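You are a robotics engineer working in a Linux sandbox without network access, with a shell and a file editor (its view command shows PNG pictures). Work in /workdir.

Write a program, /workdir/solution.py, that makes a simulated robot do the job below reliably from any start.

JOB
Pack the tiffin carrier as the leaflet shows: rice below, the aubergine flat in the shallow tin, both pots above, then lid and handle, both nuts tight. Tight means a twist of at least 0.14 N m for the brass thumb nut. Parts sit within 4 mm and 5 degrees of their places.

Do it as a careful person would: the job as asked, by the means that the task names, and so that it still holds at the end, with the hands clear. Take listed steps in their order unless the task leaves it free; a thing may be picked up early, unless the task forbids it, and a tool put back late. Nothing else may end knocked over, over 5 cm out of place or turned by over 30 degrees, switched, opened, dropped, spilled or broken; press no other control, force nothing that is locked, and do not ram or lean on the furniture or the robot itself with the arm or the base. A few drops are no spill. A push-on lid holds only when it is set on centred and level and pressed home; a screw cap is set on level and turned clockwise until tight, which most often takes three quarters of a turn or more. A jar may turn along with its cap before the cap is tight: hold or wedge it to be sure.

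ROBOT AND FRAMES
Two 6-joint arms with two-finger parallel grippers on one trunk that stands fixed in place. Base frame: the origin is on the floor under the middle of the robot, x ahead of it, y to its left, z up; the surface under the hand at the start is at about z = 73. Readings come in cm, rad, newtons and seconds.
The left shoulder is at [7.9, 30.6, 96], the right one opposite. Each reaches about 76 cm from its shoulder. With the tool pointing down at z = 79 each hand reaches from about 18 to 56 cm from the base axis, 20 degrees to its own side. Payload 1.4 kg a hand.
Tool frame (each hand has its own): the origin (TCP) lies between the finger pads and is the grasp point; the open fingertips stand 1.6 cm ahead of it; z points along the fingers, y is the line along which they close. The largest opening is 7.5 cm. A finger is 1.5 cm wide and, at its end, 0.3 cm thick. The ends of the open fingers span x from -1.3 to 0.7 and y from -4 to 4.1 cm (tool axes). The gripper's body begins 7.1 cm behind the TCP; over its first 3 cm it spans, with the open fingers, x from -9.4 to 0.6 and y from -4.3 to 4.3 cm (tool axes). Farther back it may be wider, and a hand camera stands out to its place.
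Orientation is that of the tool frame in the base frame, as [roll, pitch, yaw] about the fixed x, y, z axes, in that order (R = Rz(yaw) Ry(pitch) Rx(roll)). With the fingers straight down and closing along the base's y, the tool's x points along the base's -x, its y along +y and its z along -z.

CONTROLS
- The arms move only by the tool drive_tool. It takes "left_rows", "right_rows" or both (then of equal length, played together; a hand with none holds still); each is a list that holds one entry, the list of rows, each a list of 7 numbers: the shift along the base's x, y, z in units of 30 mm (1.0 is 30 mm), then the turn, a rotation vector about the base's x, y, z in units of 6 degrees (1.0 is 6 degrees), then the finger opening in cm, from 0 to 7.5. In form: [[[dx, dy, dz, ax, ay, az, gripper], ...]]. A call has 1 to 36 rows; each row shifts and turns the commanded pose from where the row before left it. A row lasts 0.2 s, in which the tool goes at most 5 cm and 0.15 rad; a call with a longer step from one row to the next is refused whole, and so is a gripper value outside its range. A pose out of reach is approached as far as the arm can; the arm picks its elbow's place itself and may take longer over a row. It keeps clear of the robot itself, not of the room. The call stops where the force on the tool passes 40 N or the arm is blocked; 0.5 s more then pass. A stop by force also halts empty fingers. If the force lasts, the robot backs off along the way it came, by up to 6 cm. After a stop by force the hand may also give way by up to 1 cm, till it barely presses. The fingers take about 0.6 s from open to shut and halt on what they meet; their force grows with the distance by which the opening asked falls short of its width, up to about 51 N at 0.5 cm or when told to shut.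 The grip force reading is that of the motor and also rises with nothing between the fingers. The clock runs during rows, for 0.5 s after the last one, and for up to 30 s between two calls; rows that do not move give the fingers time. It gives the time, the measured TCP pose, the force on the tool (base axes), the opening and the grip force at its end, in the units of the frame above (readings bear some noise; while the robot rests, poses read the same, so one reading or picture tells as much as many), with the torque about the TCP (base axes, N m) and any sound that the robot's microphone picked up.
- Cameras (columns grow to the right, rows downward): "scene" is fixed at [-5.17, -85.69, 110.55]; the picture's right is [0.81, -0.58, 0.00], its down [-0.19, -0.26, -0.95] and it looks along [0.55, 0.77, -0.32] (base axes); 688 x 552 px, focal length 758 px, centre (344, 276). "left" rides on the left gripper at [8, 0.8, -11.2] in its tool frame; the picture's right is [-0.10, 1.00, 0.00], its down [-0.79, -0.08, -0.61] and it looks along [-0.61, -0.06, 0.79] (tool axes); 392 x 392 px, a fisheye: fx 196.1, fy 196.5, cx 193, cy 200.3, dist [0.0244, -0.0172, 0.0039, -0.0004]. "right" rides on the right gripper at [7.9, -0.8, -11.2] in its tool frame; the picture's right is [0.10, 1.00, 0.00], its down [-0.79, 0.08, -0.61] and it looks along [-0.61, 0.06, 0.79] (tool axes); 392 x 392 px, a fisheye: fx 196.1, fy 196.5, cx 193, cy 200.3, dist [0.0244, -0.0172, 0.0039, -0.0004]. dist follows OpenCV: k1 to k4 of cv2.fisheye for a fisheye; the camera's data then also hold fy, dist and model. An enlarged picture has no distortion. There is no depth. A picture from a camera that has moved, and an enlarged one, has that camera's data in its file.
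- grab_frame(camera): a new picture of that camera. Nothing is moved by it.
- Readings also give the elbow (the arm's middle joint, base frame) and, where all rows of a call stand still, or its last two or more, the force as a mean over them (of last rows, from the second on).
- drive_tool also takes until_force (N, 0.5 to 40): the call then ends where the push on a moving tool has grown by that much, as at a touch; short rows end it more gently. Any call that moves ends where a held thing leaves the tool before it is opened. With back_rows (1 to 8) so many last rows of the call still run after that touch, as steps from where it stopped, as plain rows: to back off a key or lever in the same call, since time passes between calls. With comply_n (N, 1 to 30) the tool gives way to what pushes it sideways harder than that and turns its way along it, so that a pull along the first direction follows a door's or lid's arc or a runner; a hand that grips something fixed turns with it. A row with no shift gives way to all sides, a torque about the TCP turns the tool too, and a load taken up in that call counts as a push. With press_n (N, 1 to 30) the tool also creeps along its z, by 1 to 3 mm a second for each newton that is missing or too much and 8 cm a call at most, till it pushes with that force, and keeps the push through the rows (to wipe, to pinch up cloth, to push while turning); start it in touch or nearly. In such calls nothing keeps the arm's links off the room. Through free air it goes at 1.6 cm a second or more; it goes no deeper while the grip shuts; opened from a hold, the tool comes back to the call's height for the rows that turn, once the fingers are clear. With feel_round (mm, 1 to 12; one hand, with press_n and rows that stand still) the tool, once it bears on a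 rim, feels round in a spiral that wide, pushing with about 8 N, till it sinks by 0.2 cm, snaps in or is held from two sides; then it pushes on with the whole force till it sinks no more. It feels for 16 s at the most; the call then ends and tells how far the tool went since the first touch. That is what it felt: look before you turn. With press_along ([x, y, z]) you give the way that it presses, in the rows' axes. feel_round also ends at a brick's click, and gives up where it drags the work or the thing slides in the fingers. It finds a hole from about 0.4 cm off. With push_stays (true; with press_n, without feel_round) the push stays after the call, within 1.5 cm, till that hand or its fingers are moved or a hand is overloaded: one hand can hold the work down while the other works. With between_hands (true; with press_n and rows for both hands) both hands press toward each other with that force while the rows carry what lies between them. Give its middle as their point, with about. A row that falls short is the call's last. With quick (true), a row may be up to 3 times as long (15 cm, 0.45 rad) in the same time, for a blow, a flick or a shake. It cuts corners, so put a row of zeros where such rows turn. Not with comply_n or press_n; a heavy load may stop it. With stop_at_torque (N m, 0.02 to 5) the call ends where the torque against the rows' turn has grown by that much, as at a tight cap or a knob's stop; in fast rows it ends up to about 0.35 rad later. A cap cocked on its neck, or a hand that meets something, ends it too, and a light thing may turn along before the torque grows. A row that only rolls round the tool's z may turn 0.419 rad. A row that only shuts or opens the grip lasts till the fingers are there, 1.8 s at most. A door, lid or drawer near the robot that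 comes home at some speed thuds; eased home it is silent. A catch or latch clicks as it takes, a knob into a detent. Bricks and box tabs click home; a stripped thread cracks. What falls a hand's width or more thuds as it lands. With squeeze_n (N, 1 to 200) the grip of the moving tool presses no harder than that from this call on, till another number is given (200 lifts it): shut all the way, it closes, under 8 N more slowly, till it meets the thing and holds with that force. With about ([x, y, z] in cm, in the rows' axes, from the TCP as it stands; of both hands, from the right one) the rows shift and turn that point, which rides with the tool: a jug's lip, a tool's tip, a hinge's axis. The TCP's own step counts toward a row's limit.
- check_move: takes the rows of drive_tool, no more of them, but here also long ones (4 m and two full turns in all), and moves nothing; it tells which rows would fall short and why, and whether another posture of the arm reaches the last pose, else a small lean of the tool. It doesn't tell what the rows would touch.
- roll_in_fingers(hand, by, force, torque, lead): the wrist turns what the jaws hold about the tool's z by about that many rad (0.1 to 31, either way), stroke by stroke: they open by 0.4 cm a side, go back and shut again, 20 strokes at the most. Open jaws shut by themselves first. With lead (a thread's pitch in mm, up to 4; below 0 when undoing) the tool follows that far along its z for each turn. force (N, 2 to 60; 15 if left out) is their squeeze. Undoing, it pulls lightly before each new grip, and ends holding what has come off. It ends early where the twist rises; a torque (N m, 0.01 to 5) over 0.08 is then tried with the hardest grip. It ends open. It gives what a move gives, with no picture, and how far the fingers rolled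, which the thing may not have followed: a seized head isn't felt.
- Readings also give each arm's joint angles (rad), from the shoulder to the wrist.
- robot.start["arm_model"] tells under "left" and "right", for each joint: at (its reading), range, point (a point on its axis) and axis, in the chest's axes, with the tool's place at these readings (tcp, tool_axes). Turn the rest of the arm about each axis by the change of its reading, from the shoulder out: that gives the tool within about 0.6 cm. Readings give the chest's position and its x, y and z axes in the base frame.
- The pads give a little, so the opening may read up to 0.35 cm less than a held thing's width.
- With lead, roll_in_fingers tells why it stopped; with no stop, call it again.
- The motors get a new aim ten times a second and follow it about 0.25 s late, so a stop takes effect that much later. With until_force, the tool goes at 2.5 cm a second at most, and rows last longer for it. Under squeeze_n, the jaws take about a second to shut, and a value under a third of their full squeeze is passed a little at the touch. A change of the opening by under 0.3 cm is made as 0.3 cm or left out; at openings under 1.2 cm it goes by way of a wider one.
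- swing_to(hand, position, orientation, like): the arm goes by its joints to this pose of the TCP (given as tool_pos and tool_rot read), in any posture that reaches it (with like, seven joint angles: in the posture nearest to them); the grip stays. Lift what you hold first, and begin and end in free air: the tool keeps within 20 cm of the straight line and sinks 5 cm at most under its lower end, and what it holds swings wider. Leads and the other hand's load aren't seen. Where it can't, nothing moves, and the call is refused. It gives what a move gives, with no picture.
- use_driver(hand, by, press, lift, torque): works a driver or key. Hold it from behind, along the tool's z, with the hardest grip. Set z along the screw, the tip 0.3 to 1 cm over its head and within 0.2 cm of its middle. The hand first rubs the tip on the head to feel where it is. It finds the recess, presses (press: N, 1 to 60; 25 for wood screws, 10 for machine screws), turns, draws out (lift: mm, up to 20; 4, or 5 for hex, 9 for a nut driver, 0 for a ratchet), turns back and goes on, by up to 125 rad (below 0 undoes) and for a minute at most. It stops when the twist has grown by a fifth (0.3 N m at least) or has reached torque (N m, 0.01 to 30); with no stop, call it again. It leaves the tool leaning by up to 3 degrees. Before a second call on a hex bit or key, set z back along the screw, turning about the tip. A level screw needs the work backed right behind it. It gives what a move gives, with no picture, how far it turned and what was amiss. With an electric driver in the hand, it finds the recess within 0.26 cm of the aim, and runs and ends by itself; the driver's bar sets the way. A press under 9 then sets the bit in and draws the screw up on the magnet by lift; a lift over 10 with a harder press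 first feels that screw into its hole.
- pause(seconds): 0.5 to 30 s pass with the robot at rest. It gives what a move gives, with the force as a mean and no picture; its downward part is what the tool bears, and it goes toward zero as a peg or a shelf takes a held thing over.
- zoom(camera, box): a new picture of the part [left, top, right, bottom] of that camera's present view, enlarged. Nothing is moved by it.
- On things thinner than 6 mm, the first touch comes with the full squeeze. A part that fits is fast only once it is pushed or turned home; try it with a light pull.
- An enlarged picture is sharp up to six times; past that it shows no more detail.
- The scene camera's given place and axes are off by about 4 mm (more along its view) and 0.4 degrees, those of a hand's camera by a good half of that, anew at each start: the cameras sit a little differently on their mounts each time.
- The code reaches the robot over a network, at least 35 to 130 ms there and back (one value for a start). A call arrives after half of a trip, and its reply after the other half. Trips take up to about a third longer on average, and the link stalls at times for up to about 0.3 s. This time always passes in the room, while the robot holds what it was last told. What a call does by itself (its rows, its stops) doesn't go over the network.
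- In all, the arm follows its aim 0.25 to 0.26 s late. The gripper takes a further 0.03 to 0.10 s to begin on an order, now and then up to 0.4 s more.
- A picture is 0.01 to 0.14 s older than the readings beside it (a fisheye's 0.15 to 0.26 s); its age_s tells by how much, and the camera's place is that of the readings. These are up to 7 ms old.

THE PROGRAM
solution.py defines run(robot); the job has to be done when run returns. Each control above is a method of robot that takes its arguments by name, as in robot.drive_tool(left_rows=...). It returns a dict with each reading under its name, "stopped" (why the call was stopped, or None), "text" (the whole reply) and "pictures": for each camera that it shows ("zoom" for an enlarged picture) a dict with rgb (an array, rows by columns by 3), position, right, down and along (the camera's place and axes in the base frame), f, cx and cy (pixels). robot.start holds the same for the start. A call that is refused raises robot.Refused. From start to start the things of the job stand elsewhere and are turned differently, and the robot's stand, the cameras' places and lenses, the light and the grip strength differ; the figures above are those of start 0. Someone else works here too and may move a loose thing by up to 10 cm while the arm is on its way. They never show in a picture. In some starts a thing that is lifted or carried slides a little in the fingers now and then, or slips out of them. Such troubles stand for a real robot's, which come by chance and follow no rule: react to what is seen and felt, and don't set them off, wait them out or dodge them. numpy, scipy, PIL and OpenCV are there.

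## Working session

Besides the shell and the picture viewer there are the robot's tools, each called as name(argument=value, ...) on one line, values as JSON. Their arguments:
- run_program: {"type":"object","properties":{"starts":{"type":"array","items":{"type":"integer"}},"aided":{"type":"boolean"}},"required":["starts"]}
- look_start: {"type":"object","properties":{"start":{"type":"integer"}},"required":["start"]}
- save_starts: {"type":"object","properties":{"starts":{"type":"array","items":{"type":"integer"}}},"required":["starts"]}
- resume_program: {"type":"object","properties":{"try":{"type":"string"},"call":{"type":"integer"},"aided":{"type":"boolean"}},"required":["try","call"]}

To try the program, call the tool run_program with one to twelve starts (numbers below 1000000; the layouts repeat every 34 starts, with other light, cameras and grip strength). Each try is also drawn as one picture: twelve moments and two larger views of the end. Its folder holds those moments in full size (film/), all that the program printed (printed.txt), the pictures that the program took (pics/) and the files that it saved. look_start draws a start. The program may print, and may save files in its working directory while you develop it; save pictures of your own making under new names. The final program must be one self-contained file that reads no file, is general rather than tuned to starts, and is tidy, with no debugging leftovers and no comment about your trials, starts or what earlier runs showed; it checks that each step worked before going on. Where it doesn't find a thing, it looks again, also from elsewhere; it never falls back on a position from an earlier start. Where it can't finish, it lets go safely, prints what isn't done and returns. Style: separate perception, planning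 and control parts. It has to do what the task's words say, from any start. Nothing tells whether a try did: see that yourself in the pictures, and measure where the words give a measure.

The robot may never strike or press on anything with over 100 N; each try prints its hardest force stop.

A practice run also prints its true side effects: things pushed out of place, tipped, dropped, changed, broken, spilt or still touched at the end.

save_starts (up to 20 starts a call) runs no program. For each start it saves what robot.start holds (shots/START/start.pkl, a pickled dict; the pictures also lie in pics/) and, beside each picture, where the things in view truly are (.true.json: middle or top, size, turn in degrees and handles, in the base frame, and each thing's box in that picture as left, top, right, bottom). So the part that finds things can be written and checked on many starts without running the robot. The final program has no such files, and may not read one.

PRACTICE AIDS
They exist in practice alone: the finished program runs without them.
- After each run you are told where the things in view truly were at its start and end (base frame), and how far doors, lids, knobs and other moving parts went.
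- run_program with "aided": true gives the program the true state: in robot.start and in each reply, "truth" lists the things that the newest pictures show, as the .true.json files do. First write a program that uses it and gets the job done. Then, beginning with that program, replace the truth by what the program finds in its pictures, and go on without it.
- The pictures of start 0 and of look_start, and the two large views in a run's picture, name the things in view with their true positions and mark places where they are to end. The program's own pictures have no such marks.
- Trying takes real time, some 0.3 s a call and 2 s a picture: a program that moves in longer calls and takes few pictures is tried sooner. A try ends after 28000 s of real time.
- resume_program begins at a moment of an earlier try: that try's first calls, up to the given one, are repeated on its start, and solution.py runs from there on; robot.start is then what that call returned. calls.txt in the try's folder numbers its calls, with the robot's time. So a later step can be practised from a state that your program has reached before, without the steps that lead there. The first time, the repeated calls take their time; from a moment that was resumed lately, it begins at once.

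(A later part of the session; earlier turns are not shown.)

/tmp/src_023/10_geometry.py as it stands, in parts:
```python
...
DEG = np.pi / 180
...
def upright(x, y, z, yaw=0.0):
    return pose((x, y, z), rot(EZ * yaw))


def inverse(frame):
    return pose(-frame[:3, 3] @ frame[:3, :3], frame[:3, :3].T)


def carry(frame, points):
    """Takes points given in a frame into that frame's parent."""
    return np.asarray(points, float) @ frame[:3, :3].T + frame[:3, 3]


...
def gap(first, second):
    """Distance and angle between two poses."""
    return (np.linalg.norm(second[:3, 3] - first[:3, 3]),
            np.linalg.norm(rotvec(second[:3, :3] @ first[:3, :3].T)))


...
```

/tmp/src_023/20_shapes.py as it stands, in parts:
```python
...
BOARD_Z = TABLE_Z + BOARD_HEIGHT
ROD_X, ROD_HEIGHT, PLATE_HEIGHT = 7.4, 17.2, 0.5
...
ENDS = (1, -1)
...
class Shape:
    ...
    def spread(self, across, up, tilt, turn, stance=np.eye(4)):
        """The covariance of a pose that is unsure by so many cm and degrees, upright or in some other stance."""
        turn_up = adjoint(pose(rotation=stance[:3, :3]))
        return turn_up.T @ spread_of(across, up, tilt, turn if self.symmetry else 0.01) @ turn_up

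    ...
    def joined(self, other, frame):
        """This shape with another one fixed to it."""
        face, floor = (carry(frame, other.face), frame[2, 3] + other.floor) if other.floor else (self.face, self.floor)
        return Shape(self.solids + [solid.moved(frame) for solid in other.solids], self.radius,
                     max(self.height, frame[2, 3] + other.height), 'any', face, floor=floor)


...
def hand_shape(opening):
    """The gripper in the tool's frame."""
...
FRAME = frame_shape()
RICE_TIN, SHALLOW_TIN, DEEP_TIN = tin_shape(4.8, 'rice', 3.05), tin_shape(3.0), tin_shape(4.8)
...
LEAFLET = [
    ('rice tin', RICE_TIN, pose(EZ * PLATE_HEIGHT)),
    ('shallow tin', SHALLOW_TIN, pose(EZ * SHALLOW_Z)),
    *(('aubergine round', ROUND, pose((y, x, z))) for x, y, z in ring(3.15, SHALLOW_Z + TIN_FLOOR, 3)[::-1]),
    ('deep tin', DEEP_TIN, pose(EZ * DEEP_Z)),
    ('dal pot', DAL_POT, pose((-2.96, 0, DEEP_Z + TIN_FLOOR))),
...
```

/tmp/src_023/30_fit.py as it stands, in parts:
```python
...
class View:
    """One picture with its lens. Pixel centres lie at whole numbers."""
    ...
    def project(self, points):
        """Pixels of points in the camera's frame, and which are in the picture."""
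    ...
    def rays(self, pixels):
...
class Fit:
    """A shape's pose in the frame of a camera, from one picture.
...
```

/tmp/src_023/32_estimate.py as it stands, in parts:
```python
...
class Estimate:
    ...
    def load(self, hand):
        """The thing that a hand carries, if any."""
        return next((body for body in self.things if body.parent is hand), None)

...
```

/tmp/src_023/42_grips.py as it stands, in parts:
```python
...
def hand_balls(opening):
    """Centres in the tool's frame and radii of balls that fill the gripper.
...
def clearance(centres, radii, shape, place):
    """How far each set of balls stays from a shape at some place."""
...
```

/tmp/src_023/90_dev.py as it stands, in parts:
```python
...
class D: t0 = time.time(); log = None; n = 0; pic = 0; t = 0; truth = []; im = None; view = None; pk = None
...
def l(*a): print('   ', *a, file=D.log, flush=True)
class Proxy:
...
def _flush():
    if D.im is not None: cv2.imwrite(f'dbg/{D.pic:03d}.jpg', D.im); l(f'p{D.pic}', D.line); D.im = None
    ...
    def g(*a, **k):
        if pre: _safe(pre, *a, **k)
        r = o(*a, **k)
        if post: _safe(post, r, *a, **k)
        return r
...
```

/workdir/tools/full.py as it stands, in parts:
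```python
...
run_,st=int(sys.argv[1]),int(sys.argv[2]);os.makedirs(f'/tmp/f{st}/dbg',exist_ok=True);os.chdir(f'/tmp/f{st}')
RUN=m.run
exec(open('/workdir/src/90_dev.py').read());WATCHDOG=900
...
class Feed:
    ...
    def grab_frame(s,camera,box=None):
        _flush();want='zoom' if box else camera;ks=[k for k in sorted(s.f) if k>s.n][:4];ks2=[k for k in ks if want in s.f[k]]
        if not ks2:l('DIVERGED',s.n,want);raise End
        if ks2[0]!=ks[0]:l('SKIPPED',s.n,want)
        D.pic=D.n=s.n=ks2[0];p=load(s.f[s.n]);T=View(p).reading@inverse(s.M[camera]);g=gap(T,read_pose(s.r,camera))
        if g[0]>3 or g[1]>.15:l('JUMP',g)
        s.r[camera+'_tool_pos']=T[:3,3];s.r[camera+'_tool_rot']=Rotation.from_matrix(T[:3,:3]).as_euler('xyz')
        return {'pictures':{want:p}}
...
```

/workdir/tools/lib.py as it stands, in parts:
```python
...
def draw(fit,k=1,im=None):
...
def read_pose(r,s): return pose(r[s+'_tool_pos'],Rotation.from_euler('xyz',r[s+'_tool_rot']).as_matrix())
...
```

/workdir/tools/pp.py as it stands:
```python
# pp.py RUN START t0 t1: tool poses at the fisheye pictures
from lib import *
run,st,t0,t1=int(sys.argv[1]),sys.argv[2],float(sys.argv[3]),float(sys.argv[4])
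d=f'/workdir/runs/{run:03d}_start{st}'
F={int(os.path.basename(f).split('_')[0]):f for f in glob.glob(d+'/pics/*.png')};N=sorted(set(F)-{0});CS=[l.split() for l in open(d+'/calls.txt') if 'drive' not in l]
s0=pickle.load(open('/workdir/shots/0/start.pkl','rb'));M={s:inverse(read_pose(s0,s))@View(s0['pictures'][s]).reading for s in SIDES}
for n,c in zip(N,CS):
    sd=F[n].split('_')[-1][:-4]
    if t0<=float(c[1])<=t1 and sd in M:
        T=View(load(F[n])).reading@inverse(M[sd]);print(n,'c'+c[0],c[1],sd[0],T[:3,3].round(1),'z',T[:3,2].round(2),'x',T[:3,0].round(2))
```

```bash
cd /workdir/tools && cat lib.py; cat ../src/90_dev.py | cut -c1-260
```

```text
import sys,os,glob,pickle,json,time
os.environ['OMP_NUM_THREADS']='1';os.environ['OPENBLAS_NUM_THREADS']='1'
sys.path.insert(0,'/workdir/tools')
from mont import mont
P={}
for _f in sorted(glob.glob(os.environ.get('SRC','/workdir/src')+'/[0-8]*.py')): exec(compile(open(_f).read(),_f,'exec'))
np.set_printoptions(suppress=True,linewidth=200,precision=2)
SH={'frame':FRAME,'rice':RICE_TIN,'shallow':SHALLOW_TIN,'deep':DEEP_TIN,'round':ROUND,'dal':DAL_POT,'chutney':CHUTNEY_POT,'lid':LID,'bar':BAR,'nut':NUT,'platter':PLATTER,'board':BOARD}
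def shape_of(name):
    for k,v in SH.items():
        if k in name.split(): return v
def true_pose(t):
    s=shape_of(t['name']);c=t['centre']
    return upright(c[0],c[1],(c[2]-s.height/2) if t['tilt'] else t['foot_top_z'][0],(t['yaw']+(90 if s in(BOARD,PLATTER) else 0))*DEG)
def draw(fit,k=1,im=None):
    v=fit.view
    if im is None:im=cv2.resize((255*(v.rgb[...,::-1]/255)**.7).astype('u1'),None,fx=k,fy=k,interpolation=cv2.INTER_CUBIC)
    tr=fit.trace()
    if tr:
        d,w=tr.offsets(2.5)
        for u,a,b in zip(tr.pixels,d,w):
            cv2.circle(im,tuple((((u+.5)*k-.5)*16).round().astype(int).tolist()),14,(255,255,0) if b>0 and abs(a)<1.5 else (255,0,255),-1,cv2.LINE_AA,4)
    return im
def read_pose(r,s): return pose(r[s+'_tool_pos'],Rotation.from_euler('xyz',r[s+'_tool_rot']).as_matrix())
def load(f):
    p=json.load(open(f.replace('.png','.json')));p['rgb']=cv2.imread(f)[...,::-1].copy();return p
def ortho(v,cam,o,ex,ey,w,h,s):
    u=np.arange(w[0],w[1],1/s);vv=np.arange(h[1],h[0],-1/s);U,V=np.meshgrid(u,vv)
    X=np.array(o)+U[...,None]*ex+V[...,None]*ey;q=v.project(carry(inverse(cam),X))[0].astype('f')
    return cv2.remap(v.rgb[...,::-1].copy(),q[...,0],q[...,1],cv2.INTER_CUBIC)
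def grid(im,w,h,s,g=.5):
    im=(255*(im/255)**g).astype('u1');o=im.copy()
    for u in range(int(np.ceil(w[0])),int(w[1])+1):x=int(round((u-w[0])*s));cv2.line(o,(x,0),(x,9999),(255,255,0));cv2.putText(im,str(u),(x+2,12),0,.4,(0,0,255))
    for u in range(int(np.ceil(h[0])),int(h[1])+1):y=int(round((h[1]-u)*s));cv2.line(o,(0,y),(9999,y),(255,255,0));cv2.putText(im,str(u),(2,y-2),0,.4,(0,0,255))
    return cv2.addWeighted(im,.7,o,.3,0)
def calls(run,start):
    f=open(f'/workdir/runs/{int(run):03d}_start{start}/calls.pkl','rb');st=pickle.load(f);out=[]
    for _ in range(100000):
        try:out.append(pickle.load(f))
        except Exception:break
    return st,out
def picture(c):
    p=dict(list(c[2]['pictures'].values())[0]);p['rgb']=cv2.imdecode(p['rgb'],1);return p
def commands(st,cs,side):
    "(call, commanded pose, reading, rows, reply)"
    T=read_pose(st,side);out=[]
    for i,(n,k,r) in enumerate(cs):
        if side+'_rows' in k:
            rows=np.array(k[side+'_rows'][0]);T=T.copy()
            for x in rows:T[:3,3]+=x[:3]*3;T[:3,:3]=rot(x[3:6]*6*DEG)@T[:3,:3]
            if r['stopped']:T=read_pose(r,side)
            out.append((i+1,T,read_pose(r,side),rows,r))
    return out
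class _U(pickle.Unpickler):
    def persistent_load(s, k): return None if k == 'robot' else globals()[k[1:]] if k[0] == 'G' else SH[k]
def state(run,start,call): return _U(open(f'/workdir/runs/{int(run):03d}_start{start}/state_{call}.pkl','rb')).load()
def states(run,start): return sorted(int(f.split('_')[-1][:-4]) for f in glob.glob(f'/workdir/runs/{int(run):03d}_start{start}/state_*.pkl'))
def pics(cs): return {k+1:c for k,c in enumerate([(*c,i+1) for i,c in enumerate(cs) if c[2].get('pictures')])}
def arm_of(pk,side): return next(a for a in pk.arms.values() if a.side==side)


# ---- development only ----
import os, sys, time, pickle, threading, traceback, re
np.set_printoptions(suppress=True, linewidth=220, precision=2)
class D: t0 = time.time(); log = None; n = 0; pic = 0; t = 0; truth = []; im = None; view = None; pk = None
_SH = {'frame':FRAME,'rice':RICE_TIN,'shallow':SHALLOW_TIN,'deep':DEEP_TIN,'round':ROUND,'dal':DAL_POT,'chutney':CHUTNEY_POT,'lid':LID,'bar':BAR,'nut':NUT,'platter':PLATTER,'board':BOARD}
def _nm(s): return next((k for k in _SH if _SH[k] is s), 'frame' if s.paint == 'any' else 'hand')
def L(*a): print(f'[c{D.n} p{D.pic} t{D.t:.0f} w{time.time()-D.t0:.0f} u{time.process_time():.0f}]', *a, file=D.log, flush=True)
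def l(*a): print('   ', *a, file=D.log, flush=True)
class Proxy:
    def __init__(s, r): s.r = r; s.start = r.start; s.Refused = r.Refused; s.f = open('calls.pkl', 'wb'); pickle.dump(r.start, s.f)
    def __getattr__(s, n):
        def call(**k):
            x = getattr(s.r, n)(**k); D.n += 1; D.t = x.get('t', D.t); D.last = x; y = dict(x)
            if x.get('pictures'):
                _flush(); D.pic += 1; D.truth = x.get('truth') or []
                y['pictures'] = {c: dict(p, rgb=cv2.imencode('.png', np.asarray(p['rgb']))[1]) for c, p in x['pictures'].items()}
            pickle.dump((n, k, y), s.f); s.f.flush()
            if x.get('stopped'): L('STOPPED', n, x['stopped'])
            if 'out of reach' in x.get('text', ''): L('SHORT', x['text'][x['text'].index('(row'):][:90].split('\n')[0])
            if re.search('sound|thud|heard|click', x.get('text', '')): L('SOUND', [q for q in x['text'].split('\n') if re.search('sound|thud|heard|click', q)])
            return x
        return call
def _flush():
    if D.im is not None: cv2.imwrite(f'dbg/{D.pic:03d}.jpg', D.im); l(f'p{D.pic}', D.line); D.im = None
def _draw(f, tag=''):
    if D.im is None: D.im = cv2.resize((255*(f.view.rgb[..., ::-1]/255)**.75).astype('u1'), None, fx=1.5, fy=1.5, interpolation=cv2.INTER_CUBIC); D.line = ''
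    tr = f.trace()
    if tr:
        d, w = tr.offsets(2.5)
        for u, a, b in zip(tr.pixels, d, w):
            cv2.circle(D.im, tuple((((u+.5)*1.5-.5)*16).round().astype(int).tolist()), 13, ((255,255,0) if f.good else (0,255,255)) if b > 0 and abs(a) < 1.5 else (255,0,255), -1, cv2.LINE_AA, 4)
        D.line += f"{tag}{_nm(f.shape)[:4]}{'' if f.good else '!'} {f.quality*100:.0f}" + (f"s{f.surprise:.0f}" if f.surprise > 9 else '') + (f"v{f.share*100:.0f}p{f.painted*100:.0f}" if not f.good or tag else '') + ' '
def _safe(f, *a, **k):
    try: f(*a, **k)
    except Exception as e: l('HOOK', repr(e)[:80])
def _wrap(c, n, pre=None, post=None):
    if not hasattr(c, n): return
    o = getattr(c, n)
    def g(*a, **k):
        if pre: _safe(pre, *a, **k)
        r = o(*a, **k)
        if post: _safe(post, r, *a, **k)
        return r
    setattr(c, n, g)
def _true(b):
    T = D.truth['things'] if isinstance(D.truth, dict) else D.truth
    return min([t for t in T if _nm(b.shape) in t['name'].split()], key=lambda t: np.linalg.norm(t['centre']-b.centre), default=None)
def _abs(b):
    t = _true(b)
    return f"{_nm(b.shape)} {b.centre.round(1)} t{tilt_of(b.pose)/DEG:.0f}" + (f" err{(b.centre-t['centre']).round(1)} T{t.get('tilt')}" if t else '')
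def _rel(s, b):
    if b is s.carrier or apart(b.pose, s.carrier.pose) > 12: return _abs(b)
    e = inverse(s.carrier.pose) @ b.pose; t, f = _true(b), _true(s.carrier)
    out = f"{_nm(b.shape)} rel {e[:3,3]} ax{(e[:2,2]/DEG).round(1)} y{(yaw_of(e)/DEG+90)%180-90:.1f} sd{np.sqrt(np.diag(s.estimate.spread(b,s.carrier)))[:3]}"
    if t and f: out += f" TRUE {(np.subtract(t['centre'], f['centre'])+EZ*8.6) @ s.carrier.pose[:3,:3]-e[:3,2]*b.shape.height/2} t{t['tilt']} y{(t['yaw']-f['yaw']+90)%180-90} F{f['centre']} {f['yaw']} {f['tilt']}"
    return out
_wrap(Eye, 'track', post=lambda f, *a: _draw(f, '~' if f.spread[0,0] > .12 and f.spread[2,2] > .12 and len(a) > 3 else ''))
_wrap(Eye, 'recognise', post=lambda r, *a: r and _draw(max(r, key=lambda x: x[0])[1], '?'))
def _d0(e, *a): D.miss = e.estimate.missing
def _d1(r, e, *a): L('discover', e.hand.side, '; '.join(_abs(b) for b in D.miss if b.known), '| missing', [_nm(b.shape) for b in e.estimate.missing])
_wrap(Eye, 'discover', _d0, _d1)
def _s0(*a, **k): D.ms = []
_wrap(Arm, 'settle', _s0, lambda r, a, t, tol, *x, **k: l(f's({tol})', ' '.join(m for m, _ in itertools.groupby(D.ms))))
_wrap(Arm, 'miss', post=lambda r, *a: getattr(D, 'ms', []).append(f'{np.linalg.norm(r[0]*(1,1,.5)):.2f}/{np.linalg.norm(r[1])/DEG:.1f}'))
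_wrap(Arm, 'grip', post=lambda r, a, o, *x: o < 1 and l('grip', a.side, o, '->', a.hand.opening, D.last.get(a.side+'_grip_force')))
def _hp(a, t): return f"{a.side} {t[:3,3].round(1)} hd{heading(a.hand,t)/DEG:.0f} ln{np.arcsin(-t[2,0])/DEG:.0f} room{a.hand.room(t):.2f}"
_wrap(Handler, 'travel', post=lambda r, s, a, t: l('went', _hp(a, t), 'off', np.round(gap(a.hand.pose, t), 2)))
_wrap(Handler, 'pick', lambda s, b, m, *x: L('PICK', b.name, _hp(s.arms[m.hand], b.pose @ m.grip), f'cost{m.cost:.1f}'))
_wrap(Handler, 'confirm', post=lambda r, s, a, b: L('confirm', _abs(b)))
_wrap(Handler, 'observe', post=lambda r, s, a, b, *x, **k: L('obs' if r else 'UNSEEN', _rel(s, b)))
_wrap(Handler, 'set_down', lambda s, a, b, p: L('SET DOWN', b.name, p[:3, 3]))
_wrap(Handler, 'release', lambda s, a, b, *x: L('release', _rel(s, b).split('TRUE')[0]))
_wrap(Packer, 'insert', lambda s, a, b, g: L('INSERT', b.name, _hp(a, s.aim(b, g, 0)[0])), lambda r, s, a, b, g: L('DONE', b.name))
_wrap(Planner, 'site', post=lambda r, *a: L('SITE', None if r[0] is None else (r[0][:2, 3], round(yaw_of(r[0])/DEG)), [b.name for b in r[1]]))
_wrap(Packer, '__init__', post=lambda r, s, *a: setattr(D, 'pk', s))
Failure.__init__ = lambda s, m: (Exception.__init__(s, m), L('SETBACK', m))[0]
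class _P(pickle.Pickler):
    def persistent_id(s, o):
        if isinstance(o, Proxy): return 'robot'
        if isinstance(o, type) and globals().get(o.__name__) is o: return 'G' + o.__name__
        if isinstance(o, Shape): return next((k for k in _SH if _SH[k] is o), None)
class _U(pickle.Unpickler):
    def persistent_load(s, k): return D.robot if k == 'robot' else globals()[k[1:]] if k[0] == 'G' else _SH[k]
def _save(s, *a):
    for x in s.arms.values(): x.eye.view.layers.clear()
    with open(f'state_{D.n}.pkl', 'wb') as f: _P(f).dump(s)
    L('STEP', a[0].__name__, [_nm(x) for x in a if isinstance(x, Shape)])
_wrap(Packer, 'persist', _save)
_wrap(Packer, 'recover', lambda s: _save(s, s.recover))
_run = run
def run(robot):
    w = threading.Timer(WATCHDOG, lambda: (L('WATCHDOG'), os._exit(3))); w.daemon = True; w.start()
    os.makedirs('dbg', exist_ok=True); D.log = open('log.txt', 'w'); D.robot = Proxy(robot)
    m = re.search(r'start(\d+)', os.getcwd()); D.start = int(m.group(1)) if m else -1
    try: (PROBES.get(D.start) or PROBES.get('all') or _run)(D.robot)
    except Exception: L(traceback.format_exc()); print('CRASH', traceback.format_exc()[-100:])
    _flush(); L('END'); w.cancel()
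PROBES = {}
def _unmerge(pk):
    for b in pk.estimate.bodies:
        if not hasattr(b, 'touched'): b.touched = False; b.failed_grips = []
        if not hasattr(b, 'kind'): b.kind = FRAME if b is pk.carrier else b.shape
    if not hasattr(pk.carrier.shape, 'floor'): pk.carrier.shape.floor = pk.carrier.shape.face[0, 2] - 2.7
    if not hasattr(pk, 'packed'): pk.packed = [0] * (12 - len(pk.loose)); pk.site = pk.carrier.pose; pk.carrier_seen = True; pk.facing = np.eye(4)
    return pk
def _sw(r, a, st, **k):
    an = -st[:, 5].sum()
    D.truth = D.last.get('truth') or D.truth; n = D.pk.packed[-1]; t, f = _true(n), _true(D.pk.carrier)
    l(f'sw{an:.2f} T{a.torque:.2f}', t and f"y{t['yaw']:.0f} z{t['centre'][2]}", f and f"F{f['yaw']:.0f}")
_wrap(Arm, 'swivel', post=_sw)
_wrap(Eye, 'find_again', post=lambda r, e, b: l('again', b.known, _abs(b), round(yaw_of(b.pose)/DEG), (_true(b) or {}).get('yaw')))
_wrap(Planner, 'stroke', post=lambda r, p, h, n: l('stroke', h.side, f'{r.cost:.1f} {r.goal/DEG:.0f}'))
_wrap(Arm, 'press', post=lambda r, a, **k: l('PRESS', k, [q[-30:] for q in D.last['text'].split('\n') if 'first touch' in q]))
_wrap(Planner, 'opening', post=lambda r, *a: l(f'open{r:.1f}'))
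```

```bash
cd /workdir/tools && sed -i 's/^RUN=m.run/RUN=run/' full.py && (timeout 170 python3 full.py 23 2033 > /tmp/o2033.txt 2>&1 &); timeout 75 python3 full.py 23 2021 2>&1 | tail -5; tail -3 /tmp/o2033.txt; grep -v "^    [ps]" /tmp/f2021/log.txt | cut -c1-150 | grep -n -A14 "SITE\|PICK aub" | head -48; grep -v "^    s" /tmp/f2033/log.txt | cut -c1-190 | grep -A28 -m1 "PICK frame"; grep -m3 "discover" /tmp/f2033/log.txt | cut -c1-400
```

```text
(no output)
```

```bash
cd /workdir/tools && tail -5 /tmp/f2021/log.txt /tmp/f2033/log.txt 2>/dev/null || (tail -n 6 /tmp/f2021/log.txt; tail -n 6 /tmp/f2033/log.txt) | cut -c1-200; ls ../runs/023_start2033/pics/*.png | head -30 | sed 's/.*\///' | tr '\n' ' '; sed -n 200,330p ../src/34_eye.py
```

```text
    SKIPPED 29 zoom
    JUMP (np.float64(55.68512645536113), np.float64(0.7190116356724588))
[c35 p35 t0 w5 u5] discover left shallow [34.4 34.4 75.7] t0; round [56.  50.1 75. ] t0; round [47.6 49.3 75.7] t0 | missing ['frame', 'rice', 'round', 'deep', 'dal', 'chutney', 'lid', 'bar', 'nut', '
    went left [ 27.  30. 100.] hd0 ln-0 room0.15 off [0.01 0.  ]
    p35 
    DIVERGED 35 left
    p41 
    SKIPPED 41 zoom
    JUMP (np.float64(14.762677863421175), np.float64(0.5099209764172242))
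[c44 p44 t0 w8 u9] discover right  | missing ['frame', 'round', 'deep', 'dal', 'chutney', 'lid', 'bar', 'nut', 'nut']
    went left [40.  10.  99.5] hd-30 ln32 room0.76 off [0.06 0.  ]
    p44 
000_left.png 000_right.png 000_scene.png 005_left.png 008_left.png 010_left.png 013_right.png 015_right.png 018_right.png 020_left.png 021_zoom.png 022_zoom.png 024_zoom.png 025_zoom.png 026_zoom.png 027_zoom.png 028_zoom.png 031_left.png 033_right.png 034_zoom.png 035_zoom.png 036_zoom.png 038_zoom.png 039_zoom.png 040_zoom.png 041_zoom.png 043_right.png 044_zoom.png 047_left.png 048_zoom.png 
    def leads(self, shape, touched=False):
        """Sightings of a shape on and round the board, and of a small one also on what stands high."""
        xs, ys = (np.arange(middle - half - 18, middle + half + 18, CELL)
                  for middle, half in zip(self.estimate.board.pose[:2, 3], BOARD_HALF))
        areas = [(BOARD_Z, xs[xs > STAND_X + shape.radius / 2 - 3], ys[abs(ys - self.camera.pose[1, 3]) < 40])]
        areas += [(body.pose[2, 3] + body.shape.floor, *body.pose[:2, 3:] + np.arange(-9, 9, CELL))
                  for body in self.estimate.things if shape.paint in COLOURED and (body.shape.floor or 0) > 2]
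        areas += [(*areas[0], FALLEN_BAR)] * (shape is BAR and touched)
        into = inverse(self.estimate.board.pose)
        return [(score, place) for area in areas
                for score, place in sightings(self.view, self.camera.pose, shape, *area)
                if FURNITURE.distance(carry(into @ place, shape.middle)) > 0]

    def sight_line(self, shape, place):
        return carry(place, shape.face[0] * EZ) - self.camera.pose[:3, 3]

    def recognise(self, view, shape, place, touched):
        """Fits of a shape near a sighting, as (merit, fit, the pose that was supposed, its covariance).

        Small things may lean on an edge; what has been touched may have tumbled.
        """
        ray = self.sight_line(shape, place)
        face, ray = self.camera.pose[:3, 3] + ray, ray / ray[2]
        shift = adjoint(inverse(place) @ self.camera.pose)
        doubt = np.diag(shift @ self.estimate.spread(self.camera) @ shift.T)

        def attempt(guess, across, tilt, up):
            spread = shape.spread(across, 0.1, np.hypot(tilt, doubt[3:5].max() ** 0.5 / DEG), 3, place)
            along = ray @ guess[:3, :3]
            spread[:3, :3] += (up ** 2 + doubt[2]) * np.outer(along, along)
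            return self.fit(view, shape, guess, spread)

        found, sure, foot = [], False, carry(place, shape.skin())[:, 2].min()
        for height in np.unique(self.estimate.floor(face + disc(2.5, 0))):
            flat = pose(place[:3, 3] + ray * (height - foot), place[:3, :3])
            under, around = (self.estimate.floor(carry(flat, ring(0.4 * shape.radius + more, 0, 8)))
                             for more in (0, 0.6))
            if under.max() == height:
                fit, level = attempt(flat, 0.4, 0.5, 0.1), np.ptp(around) == 0 or shape.paint not in COLOURED
                spread = shape.spread(2, *((0.02, 0.05) if level else (0.2, 5)), 5, place)
                found.append((fit.merit + 0.05, fit, flat, spread))
                sure |= under.min() > TABLE_Z and under.min() == height and fit.quality > (0.75 if touched else 0.6)
        if (shape.paint in COLOURED or touched and not tilt_of(place)) and not sure or shape is NUT and touched:
            axes = [EZ, *(ring(0.5, 0.87, 6) if shape.paint in COLOURED else ring(0.24, 0.97, 6))]
            if shape is NUT or shape is ROUND and touched:
                axes += [*ring(1, 0, 8), *[-EZ] * (shape is NUT and touched)]
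            depth = shape.height / 2 if shape is NUT else shape.face[0, 2]
            guesses = [pose(face - axis * depth, tipping(axis) @ place[:3, :3]) for axis in axes]
            fits = [attempt(guess, 0.4, *((11, 0.8) if shape.paint in COLOURED else (6, 1.5))) for guess in guesses]
            if shape.paint in FOODS:
                pixel = view.project(carry(inverse(self.camera.pose), face))[0]
                guesses = [self.camera.pose @ guess for guess in face_poses(view, shape, pixel)]
                fits += [attempt(guess, 0.1, 3, 0.6) for guess in guesses
                         if tilt_of(guess) < 50 * DEG and gap(guess, place)[0] < 5]
            for fit in fits:
                leaning = self.camera.pose @ fit.pose
                skin = carry(leaning, shape.skin())
                if TABLE_Z - 1.9 < skin[:, 2].min() < self.estimate.floor(skin).max() + (5 if touched else 1.9):
                    found.append((fit.merit - 0.04 * (1 - leaning[2, 2]), fit, leaning, shape.spread(1, 1, 11, 5)))
        return found

    def find_again(self, body):
        """Seeks the loaded frame round the place where it was. Its top does not show how it is turned."""
        shape, old = body.shape, body.pose
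        for part in self.estimate.bodies:
            if part.parent is body:
                shape = shape.joined(part.shape, part.local)
        tops = sightings(self.view, self.camera.pose, shape, old[2, 3], *old[:2, 3:] + np.arange(-21, 21, CELL))
        spread = shape.spread(1, 0.3, 1, 8)
        sweeps = [[self.fit(self.view, shape, pose(place[:3, 3], old[:3, :3]) @ turned(yaw * DEG), spread)
                   for yaw in range(-80, 81, 20)] for _, place in [(0, old), *tops[:3]]]
        fit, sweep = max(((fit, sweep) for sweep in sweeps for fit in sweep),
                         key=lambda pair: (pair[0].quality + 0.5 * pair[0].at_rods) * (pair[0].share > 0.5))
        by_chance = np.median([other.at_rods for other in sweep])
        if fit.good and fit.share > 0.5 and fit.at_rods > max(0.35, by_chance + 0.15):
            self.estimate.put(body, levelled(self.camera.pose @ fit.pose, old[2, 3]), shape.spread(1, 0.02, 0.05, 5))
            self.estimate.absorb(self.camera, body, fit)

    def discover(self):
        """Searches the last picture for the things whose places are not known."""
        estimate = self.estimate
        self.find_platter()
        for body in estimate.missing:
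            if body.loaded:
                self.find_again(body)
        shapes = {body.shape: body.touched for body in estimate.missing if body.shape not in FIXED and not body.loaded}
        leads = [(score, shape, place) for shape in shapes for score, place in self.leads(shape, shapes[shape])]
        leads = [lead[1:] for lead in sorted(leads, key=lambda lead: -lead[0] - 0.03 * lead[1].radius)]

        def aside(one, other):
            return np.linalg.norm(np.cross(self.sight_line(*one), unit(self.sight_line(*other))))

        for lead in leads:
            shape, place = lead
            wanted = {body.shape: body for body in estimate.missing}
            if shape not in wanted or any(
                    aside(lead, (body.shape, body.pose)) < body.shape.face[:, 1].max() + 0.5
                    for body in estimate.things
                    if body.shape not in FIXED and not (body.shape.floor and shape.paint in COLOURED)):
                continue
            askew = shape.paint in COLOURED or wanted[shape].touched
            rough = self.fit(self.view, shape, place, shape.spread(0.4, *((0.9, 6) if askew else (0.6, 2)), 3))
            if rough.share < 0.7 or rough.merit < PROMISING.get(shape, 0.6 if askew else 0.7):
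                continue
            close = self.close_up(carry(place, shape.middle), shape.extent + 1.5)
            rivals = [rival for rival in leads if aside(lead, rival) < 1.5 and rival[0].radius > 0.7 * shape.radius]
            if shape in HANDICAPS and DAL_POT not in dict(rivals):
                rivals.append((DAL_POT, place))
            found = [result for rival in rivals if rival[0] in wanted
                     for result in self.recognise(close, *rival, wanted[rival[0]].touched)]
            if not found:
                continue
            # The dal in its pot may pass for a round, and a part of either for a nut, but not the other way round.
            _, fit, place, spread = max(found, key=lambda result: result[0] - HANDICAPS.get(result[1].shape, 0))
            middle = carry(self.camera.pose @ fit.pose, fit.shape.middle)
            if fit.convincing and fit.share > 0.6 and estimate.vacant(middle):
                estimate.put(wanted[fit.shape], place, spread)
                estimate.absorb(self.camera, wanted[fit.shape], fit)
```

```bash
cd /workdir/tools && python3 - <<'EOF'
s=open('full.py').read()
a=s.index("        _flush();want=");b=s.index("        if g[0]>3")
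s=s[:a]+'''        _flush();want='zoom' if box else camera;K=[k for k in sorted(s.f) if k>s.n];FK=[k for k in K if 'zoom' not in s.f[k]]
        if box:
            v=View(s.fish[camera]);c=np.reshape(box,(2,2)).mean(0);best=(30,s.n,s.fish[camera])
            for k in K:
                if FK and k>FK[0]:break
                if 'zoom' in s.f[k]:
                    p=load(s.f[k]);z=View(p);d=np.linalg.norm(v.project(z.rays(np.array([[196.,196]]))[0])[0]-c)+3*gap(z.reading,v.reading)[0]
                    if d<best[0]:best=(d,k,p)
            _,D.pic,p=best
        else:
            ks=[k for k in FK[:3] if camera in s.f[k]]
            if not ks:l('DIVERGED',s.n,want);raise End
            if ks[0]!=FK[0]:l('SKIPPED',s.n,want)
            D.pic=D.n=s.n=ks[0];p=s.fish[camera]=load(s.f[s.n])
            if s.n>STOP:raise End
        T=View(p).reading@inverse(s.M[camera]);g=gap(T,read_pose(s.r,camera))
'''+s[b:]
s=s.replace("s.n=0;","s.n=0;s.fish={};").replace("RUN=run","RUN=run;STOP=int(sys.argv[3])")
s+="if len(sys.argv)>4:exec(open('/workdir/tools/'+sys.argv[4]).read())\n"
open('full.py','w').write(s)
EOF
sed -i "s/if isinstance(o, Proxy): return 'robot'/if isinstance(o, Proxy) or o is getattr(D, 'robot', 0): return 'robot'/" ../src/90_dev.py
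(timeout 170 python3 full.py 23 2033 170 > /tmp/o2033.txt 2>&1 &); timeout 120 python3 full.py 23 2021 270 2>&1 | tail -n 5; tail -n 3 /tmp/o2033.txt; grep -v "^    [ps]" /tmp/f2021/log.txt | cut -c1-150 | grep "SITE\|JUMP\|SKIP\|DIV\|round" | tail -n 22; grep -v "^    s" /tmp/f2033/log.txt | cut -c1-190 | grep -A22 -m1 "PICK frame"; grep -m6 "discover\|JUMP\|SKIP\|DIV" /tmp/f2033/log.txt | cut -c1-400
```

```text
Trying again: the rice tin does not sit right
[c20 p29 t0 w6 u6] discover left frame [53.  16.1 82.8] t0; rice [55.8 35.7 76.6] t0; shallow [34.4 34.4 75.7] t0; round [39.1 54.8 75.3] t28; round [
[c55 p56 t0 w16 u16] SITE (array([33.03, -4.11]), -60) ['lid']
    JUMP (np.float64(43.75052561638499), np.float64(0.5849404031935703))
    DIVERGED 177 right
    JUMP (np.float64(4.255222137251454), np.float64(0.5229332884776148))
[c20 p28 t0 w6 u6] discover left rice [56.5 28.7 76.6] t0; shallow [39.4 26.8 75.7] t0; round [57.  42.7 75. ] t0; round [42.1 45.9 75.6] t0 | missing ['frame', 'round', 'deep', 'dal', 'chutney', 'lid', 'bar', 'nut', 'nut']
    JUMP (np.float64(3.0338010845129135), np.float64(0.04588724570210399))
[c33 p33 t0 w10 u10] discover right deep [ 56.2 -12.4  76.6] t0; dal [ 55.2 -35.7  75. ] t1; chutney [ 45.1 -30.3  76.3] t1; lid [38.7 -9.5 75.5] t0; bar [35.3  8.1 76.7] t0; nut [ 28.9 -13.5  75. ] t0; nut [ 39.1 -28.   75. ] t0 | missing ['frame', 'round']
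[c47 p47 t0 w11 u11] discover left frame [50.8  7.7 82.8] t0 | missing ['round']
[c53 p53 t0 w11 u11] discover left  | missing ['round']
```

```bash
cd /workdir/tools && cat > _a.py <<'EOF'
from lib import *
s0=pickle.load(open('/workdir/shots/2021/start.pkl','rb'));M=inverse(read_pose(s0,'left'))@View(s0['pictures']['left']).reading
sh=FRAME.joined(RICE_TIN,LEAFLET[0][2]).joined(SHALLOW_TIN,LEAFLET[1][2]);ims=[]
for n,c,y in ((248,(33,-4),-60),(257,(33,-4),-60),(316,(31,-6),-50),(321,(31,-6),-50)):
    v=View(load(f'/workdir/runs/023_start2021/pics/{n}_left.png'))
    f=max((Fit(v,sh,inverse(v.reading)@upright(c[0]+dx,c[1]+dy,BOARD_Z,(y+dw)*DEG),sh.spread(1,.7,3,6),[(hand_shape(4.7),inverse(M))]) for dx in(-1,1) for dy in(-1,1) for dw in(-10,0,10)),key=lambda f:f.quality+f.at_rods)
    T=M@f.pose;tips=carry(T,np.array([(e*ROD_X,0,ROD_HEIGHT) for e in ENDS]));print(n,round(f.quality,2),round(f.at_rods,2),tips.round(2).tolist(),'axis',T[:3,2], 'clear',clearance(*hand_balls(4.7),sh,T));ims.append(draw(f))
cv2.imwrite('/workdir/pics/m2.jpg',np.hstack(ims))
EOF
python3 _a.py; sed -n 95,199p ../src/20_shapes.py; cd ..; W=280 C=5 python3 tools/pm.py 23 2033 150 200 | tail -n 1;  cd tools; python3 pp.py 23 2033 130 290 | awk '$4=="l"' | head -20
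```

```text
            Tube(0.3, 14.8, ROD_HEIGHT - 0.12, 'S', frame=at_rod(end)),
            Tube(0.23, ROD_HEIGHT - 0.12, ROD_HEIGHT, 'T', frame=at_rod(end))]


def frame_shape():
    solids = [Tube(6.6, 0, PLATE_HEIGHT, 'T')]
    for end in ENDS:
        tab = [(end * x, y, PLATE_HEIGHT) for x, y in ((6.6, 1.2), (8.6, 1.2), (8.6, -1.2), (6.6, -1.2))]
        solids += [box((end * 6.3, end * 8.6), (-1.2, 1.2), (0, PLATE_HEIGHT + 0.04), tab),
                   *rod_solids(end)]
    return Shape(solids, 8.7, ROD_HEIGHT, 'steel', disc(6.1, PLATE_HEIGHT), floor=PLATE_HEIGHT)


def tin_shape(height, paint='empty', filled=TIN_FLOOR):
    solids = [Tube(TIN_RADIUS, 0, height - 0.03, 'Tt', TIN_BORE), Tube(5.96, 0, filled, 'T')]
    ear = (height - EAR_BOTTOM, height - EAR_TOP)
    for end in ENDS:
        solids += [Tube(0.95, *ear, 'Tt', 0.405, at_rod(end)),
                   box((end * 6.2, end * 6.7), (-0.5, 0.5), (ear[0], ear[1] + 0.05))]
    return Shape(solids, 8.4, height, paint, disc(5.6, height), floor=filled)


def pot_shape(paint):
    return Shape([Tube(2.8, 0, 3.3, 'tBS', 2.6), Tube(2.6, 0, 2.0)], 2.8, 3.4,
                 paint, disc(2.25, 3.4), 0, 0.04)


def bar_shape():
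    plate, across = slab((8.6, 1.2), 0, BAR_PLATE), pose(EZ * BAR_GRIP, rot(EY * np.pi / 2))
    solids = [Hull(plate.corners, [*plate.edges, *plate.edges * (1, 1, 0), *plate.corners.reshape(-1, 2, 3)]),
              Tube(0.75, -2.1, 2.1, 'STB', frame=across), Tube(0.3, -3.2, 3.2, frame=across)]
    for end in ENDS:
        solids += [Tube(0.46, BAR_PLATE - 0.01, BAR_PLATE, 'T', frame=at_rod(end)),
                   Tube(0.3, BAR_PLATE, 3.3, 'S', frame=pose(EX * end * 3.2))]
    return Shape(solids, 8.7, 5.0, 'steel',
                 strip((-8.2, -6.4, -4.6, 4.6, 6.4, 8.2), (-0.7, 0.7), BAR_PLATE))


# A finger's cross-sections in the tool's frame: z, least x, greatest x, thickness.
FINGER = [(1.57, -0.65, 0.4, 0.22), (0.0, -1.9, 0.5, 0.48), (-1.4, -2.85, 0.55, 0.72),
          (-3.3, -4.0, 0.6, 1.52), (-4.8, -9.4, 0.6, 2.2), (-6.5, -9.4, 0.6, 2.5)]


@cache
def hand_shape(opening):
    """The gripper in the tool's frame."""
    solids = [box((-9.4, 0.6), (-4.5, 4.5), (-8.4, -6.5)), Tube(3.2, -27, -8.4, frame=pose(-4.4 * EX)),
              box((6.7, 10.0), (-2.2, 2.2), (-13.7, -12.0))]
    for end, pair in itertools.product(ENDS, zip(FINGER[:-1], FINGER[1:])):
        near, far = ([(x, end * (opening / 2 + y), z) for x, y in
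                      ((back, 0), (back, 0.6 * thick), (front, thick), (front, 0))]
                     for z, back, front, thick in pair)
        edges = [(near[0], far[0]), (near[2], far[2])] if far[0][2] > -4 else []
        if pair[0] is FINGER[0]:
            edges.append((near[3], near[2]))
        solids.append(Hull(near + far, edges))
    shape = Shape(solids, 11.0, 30.0)
    shape.middle = -12 * EZ
    return shape


# The robot's own stand in the base frame; the table, leaflet and shelf in the board's frame.
STAND_X = 17.4
STAND = Shape([box((-20, STAND_X), (-43.8, 43.8), (80, 85.8))], 200.0, 100.0)
SHOULDER = Shape([Tube(4.8, -11, 10), Tube(7.5, -3, 3)], 7.5, 10.0)
FINGER_ROOM = Shape([Tube(6.0, -6, 4.5)], 6.0, 4.5)  # the robot keeps its other arm out of this
FURNITURE = Shape([box((-40, 80), (-90, 90), (-20, 0)), box((22, 50), (-21, 21), (0, 27)),
                   box((-40, 80), (-90, -57), (0, 90))], 200.0, 100.0)
BOARD = flat_shape(BOARD_HALF, BOARD_HEIGHT, 'board')
PLATTER = flat_shape((11.75, 3.7), 0.6, 'china')
FIXED = (BOARD, PLATTER)
FRAME = frame_shape()
RICE_TIN, SHALLOW_TIN, DEEP_TIN = tin_shape(4.8, 'rice', 3.05), tin_shape(3.0), tin_shape(4.8)
ROUND = Shape([Tube(2.38, 0, 1.7, 'TBS')], 2.45, 1.7, 'aubergine', disc(1.9, 1.7), 0, 0.06)
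DAL_POT, CHUTNEY_POT = pot_shape('dal'), pot_shape('chutney')
LID = Shape([Tube(6.35, LID_PLUG, 0.75, 'T'), Tube(5.9, 0, LID_PLUG), Tube(0.75, 0.75, 1.55),
             Tube(1.3, 1.55, 2.43, 'TS'), Tube(0.6, 2.43, 2.7)], 6.35, 2.7,
            'steel', disc(5.9, 0.75), symmetry=0, floor=0.75)
BAR = bar_shape()
FALLEN_BAR = pose(EZ * 1.2, rot(EX * 97 * DEG))  # how the handle lies on its side
NUT = Shape([Tube(1.22, 0.6, 1.6, 'TBt', 0.32), Tube(1.28, 0.7, 1.5, 'S', 1.27), Tube(0.7, 0, 0.6, 'BS')],
            1.3, 1.6, 'brass', np.vstack([(0, 1.0, 1.6), disc(0.85, 1.2)]), 0, 0.05)

# The leaflet's steps: each part with its place in the frame.
SHALLOW_Z = PLATE_HEIGHT + RICE_TIN.height
DEEP_Z = SHALLOW_Z + SHALLOW_TIN.height
LID_Z = DEEP_Z + DEEP_TIN.height - LID_PLUG
BAR_Z = LID_Z + LID.height
LEAFLET = [
    ('rice tin', RICE_TIN, pose(EZ * PLATE_HEIGHT)),
    ('shallow tin', SHALLOW_TIN, pose(EZ * SHALLOW_Z)),
    *(('aubergine round', ROUND, pose((y, x, z))) for x, y, z in ring(3.15, SHALLOW_Z + TIN_FLOOR, 3)[::-1]),
    ('deep tin', DEEP_TIN, pose(EZ * DEEP_Z)),
    ('dal pot', DAL_POT, pose((-2.96, 0, DEEP_Z + TIN_FLOOR))),
    ('chutney pot', CHUTNEY_POT, pose((2.96, 0, DEEP_Z + TIN_FLOOR))),
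    ('lid', LID, pose(EZ * LID_Z)),
    ('handle', BAR, pose(EZ * BAR_Z)),
    *(('nut', NUT, at_rod(end, ROD_HEIGHT - NUT_SLIP)) for end in ENDS),
]
PACKED = FRAME.joined(Shape([Tube(6.4, 0, BAR_Z)], 6.4, BAR_Z), np.eye(4))
# For the parts that go over the rods, the points at which their holes begin.
HOLES = {NUT: np.zeros((1, 3)), BAR: ring(ROD_X, 0, 2),
         **{tin: ring(ROD_X, tin.height - EAR_BOTTOM, 2) for tin in (RICE_TIN, SHALLOW_TIN, DEEP_TIN)}}


17
114 c95 136.3 l [35.8 12.7 82.8] z [-0.01  0.   -1.  ] x [-0.02  1.    0.  ]
119 c99 138.7 l [35.3 12.1 81.4] z [-0.02  0.01 -1.  ] x [-0.02  1.    0.01]
130 c108 155.3 l [36.2 15.3 80.5] z [-0.02  0.01 -1.  ] x [-1.   -0.01  0.02]
140 c117 166.8 l [36.3 15.5 82.5] z [ 0.17 -0.06 -0.98] x [-0.98 -0.03 -0.17]
146 c122 173.8 l [26.9 30.4 99.5] z [ 0.16 -0.53 -0.83] x [-0.27  0.79 -0.55]
162 c137 194.4 l [51.  19.7 93.4] z [ 0.18  0.01 -0.98] x [-0.98 -0.02 -0.18]
171 c145 203.1 l [26.6 30.2 99.3] z [ 0.17 -0.53 -0.83] x [-0.27  0.79 -0.55]
188 c160 222.7 l [51.4 19.4 93.3] z [ 0.2  -0.02 -0.98] x [-0.98 -0.01 -0.2 ]
197 c168 231.0 l [26.7 30.  99.2] z [ 0.17 -0.52 -0.84] x [-0.27  0.79 -0.55]
213 c183 251.7 l [51.2 19.3 93.3] z [ 0.19  0.   -0.98] x [-0.98 -0.02 -0.19]
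222 c191 260.3 l [26.7 29.9 99.3] z [ 0.17 -0.53 -0.83] x [-0.28  0.79 -0.55]
237 c205 278.1 l [51.6 18.9 93.5] z [ 0.37 -0.11 -0.92] x [-0.89  0.23 -0.39]
244 c212 285.1 l [26.6 29.9 99.3] z [ 0.16 -0.53 -0.83] x [-0.28  0.78 -0.55]Traceback (most recent call last):
  File "/workdir/tools/_a.py", line 6, in <module>
    f=max((Fit(v,sh,inverse(v.reading)@upright(c[0]+dx,c[1]+dy,BOARD_Z,(y+dw)*DEG),sh.spread(1,.7,3,6),[(hand_shape(4.7),inverse(M))]) for dx in(-1,1) for dy in(-1,1) for dw in(-10,0,10)),key=lambda f:f.quality+f.at_rods)
  File "/workdir/tools/_a.py", line 6, in <genexpr>
    f=max((Fit(v,sh,inverse(v.reading)@upright(c[0]+dx,c[1]+dy,BOARD_Z,(y+dw)*DEG),sh.spread(1,.7,3,6),[(hand_shape(4.7),inverse(M))]) for dx in(-1,1) for dy in(-1,1) for dw in(-10,0,10)),key=lambda f:f.quality+f.at_rods)
           ~~~^^^^^^^^^^^^^^^^^^^^^^^^^^^^^^^^^^^^^^^^^^^^^^^^^^^^^^^^^^^^^^^^^^^^^^^^^^^^^^^^^^^^^^^^^^^^^^^^^^^^^^^^^^^^^^^^^^^^^^^^
  File "/workdir/src/30_fit.py", line 253, in __init__
    if self.search():
       ~~~~~~~~~~~^^
  File "/workdir/src/30_fit.py", line 285, in search
    trace = self.trace()
  File "/workdir/src/30_fit.py", line 276, in trace
    trace = Trace(self.view, self.shape, self.pose, self.screens)
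  File "/workdir/src/30_fit.py", line 177, in __init__
    for screen, frame, margin in screens:
        ^^^^^^^^^^^^^^^^^^^^^
ValueError: not enough values to unpack (expected 3, got 2)
```

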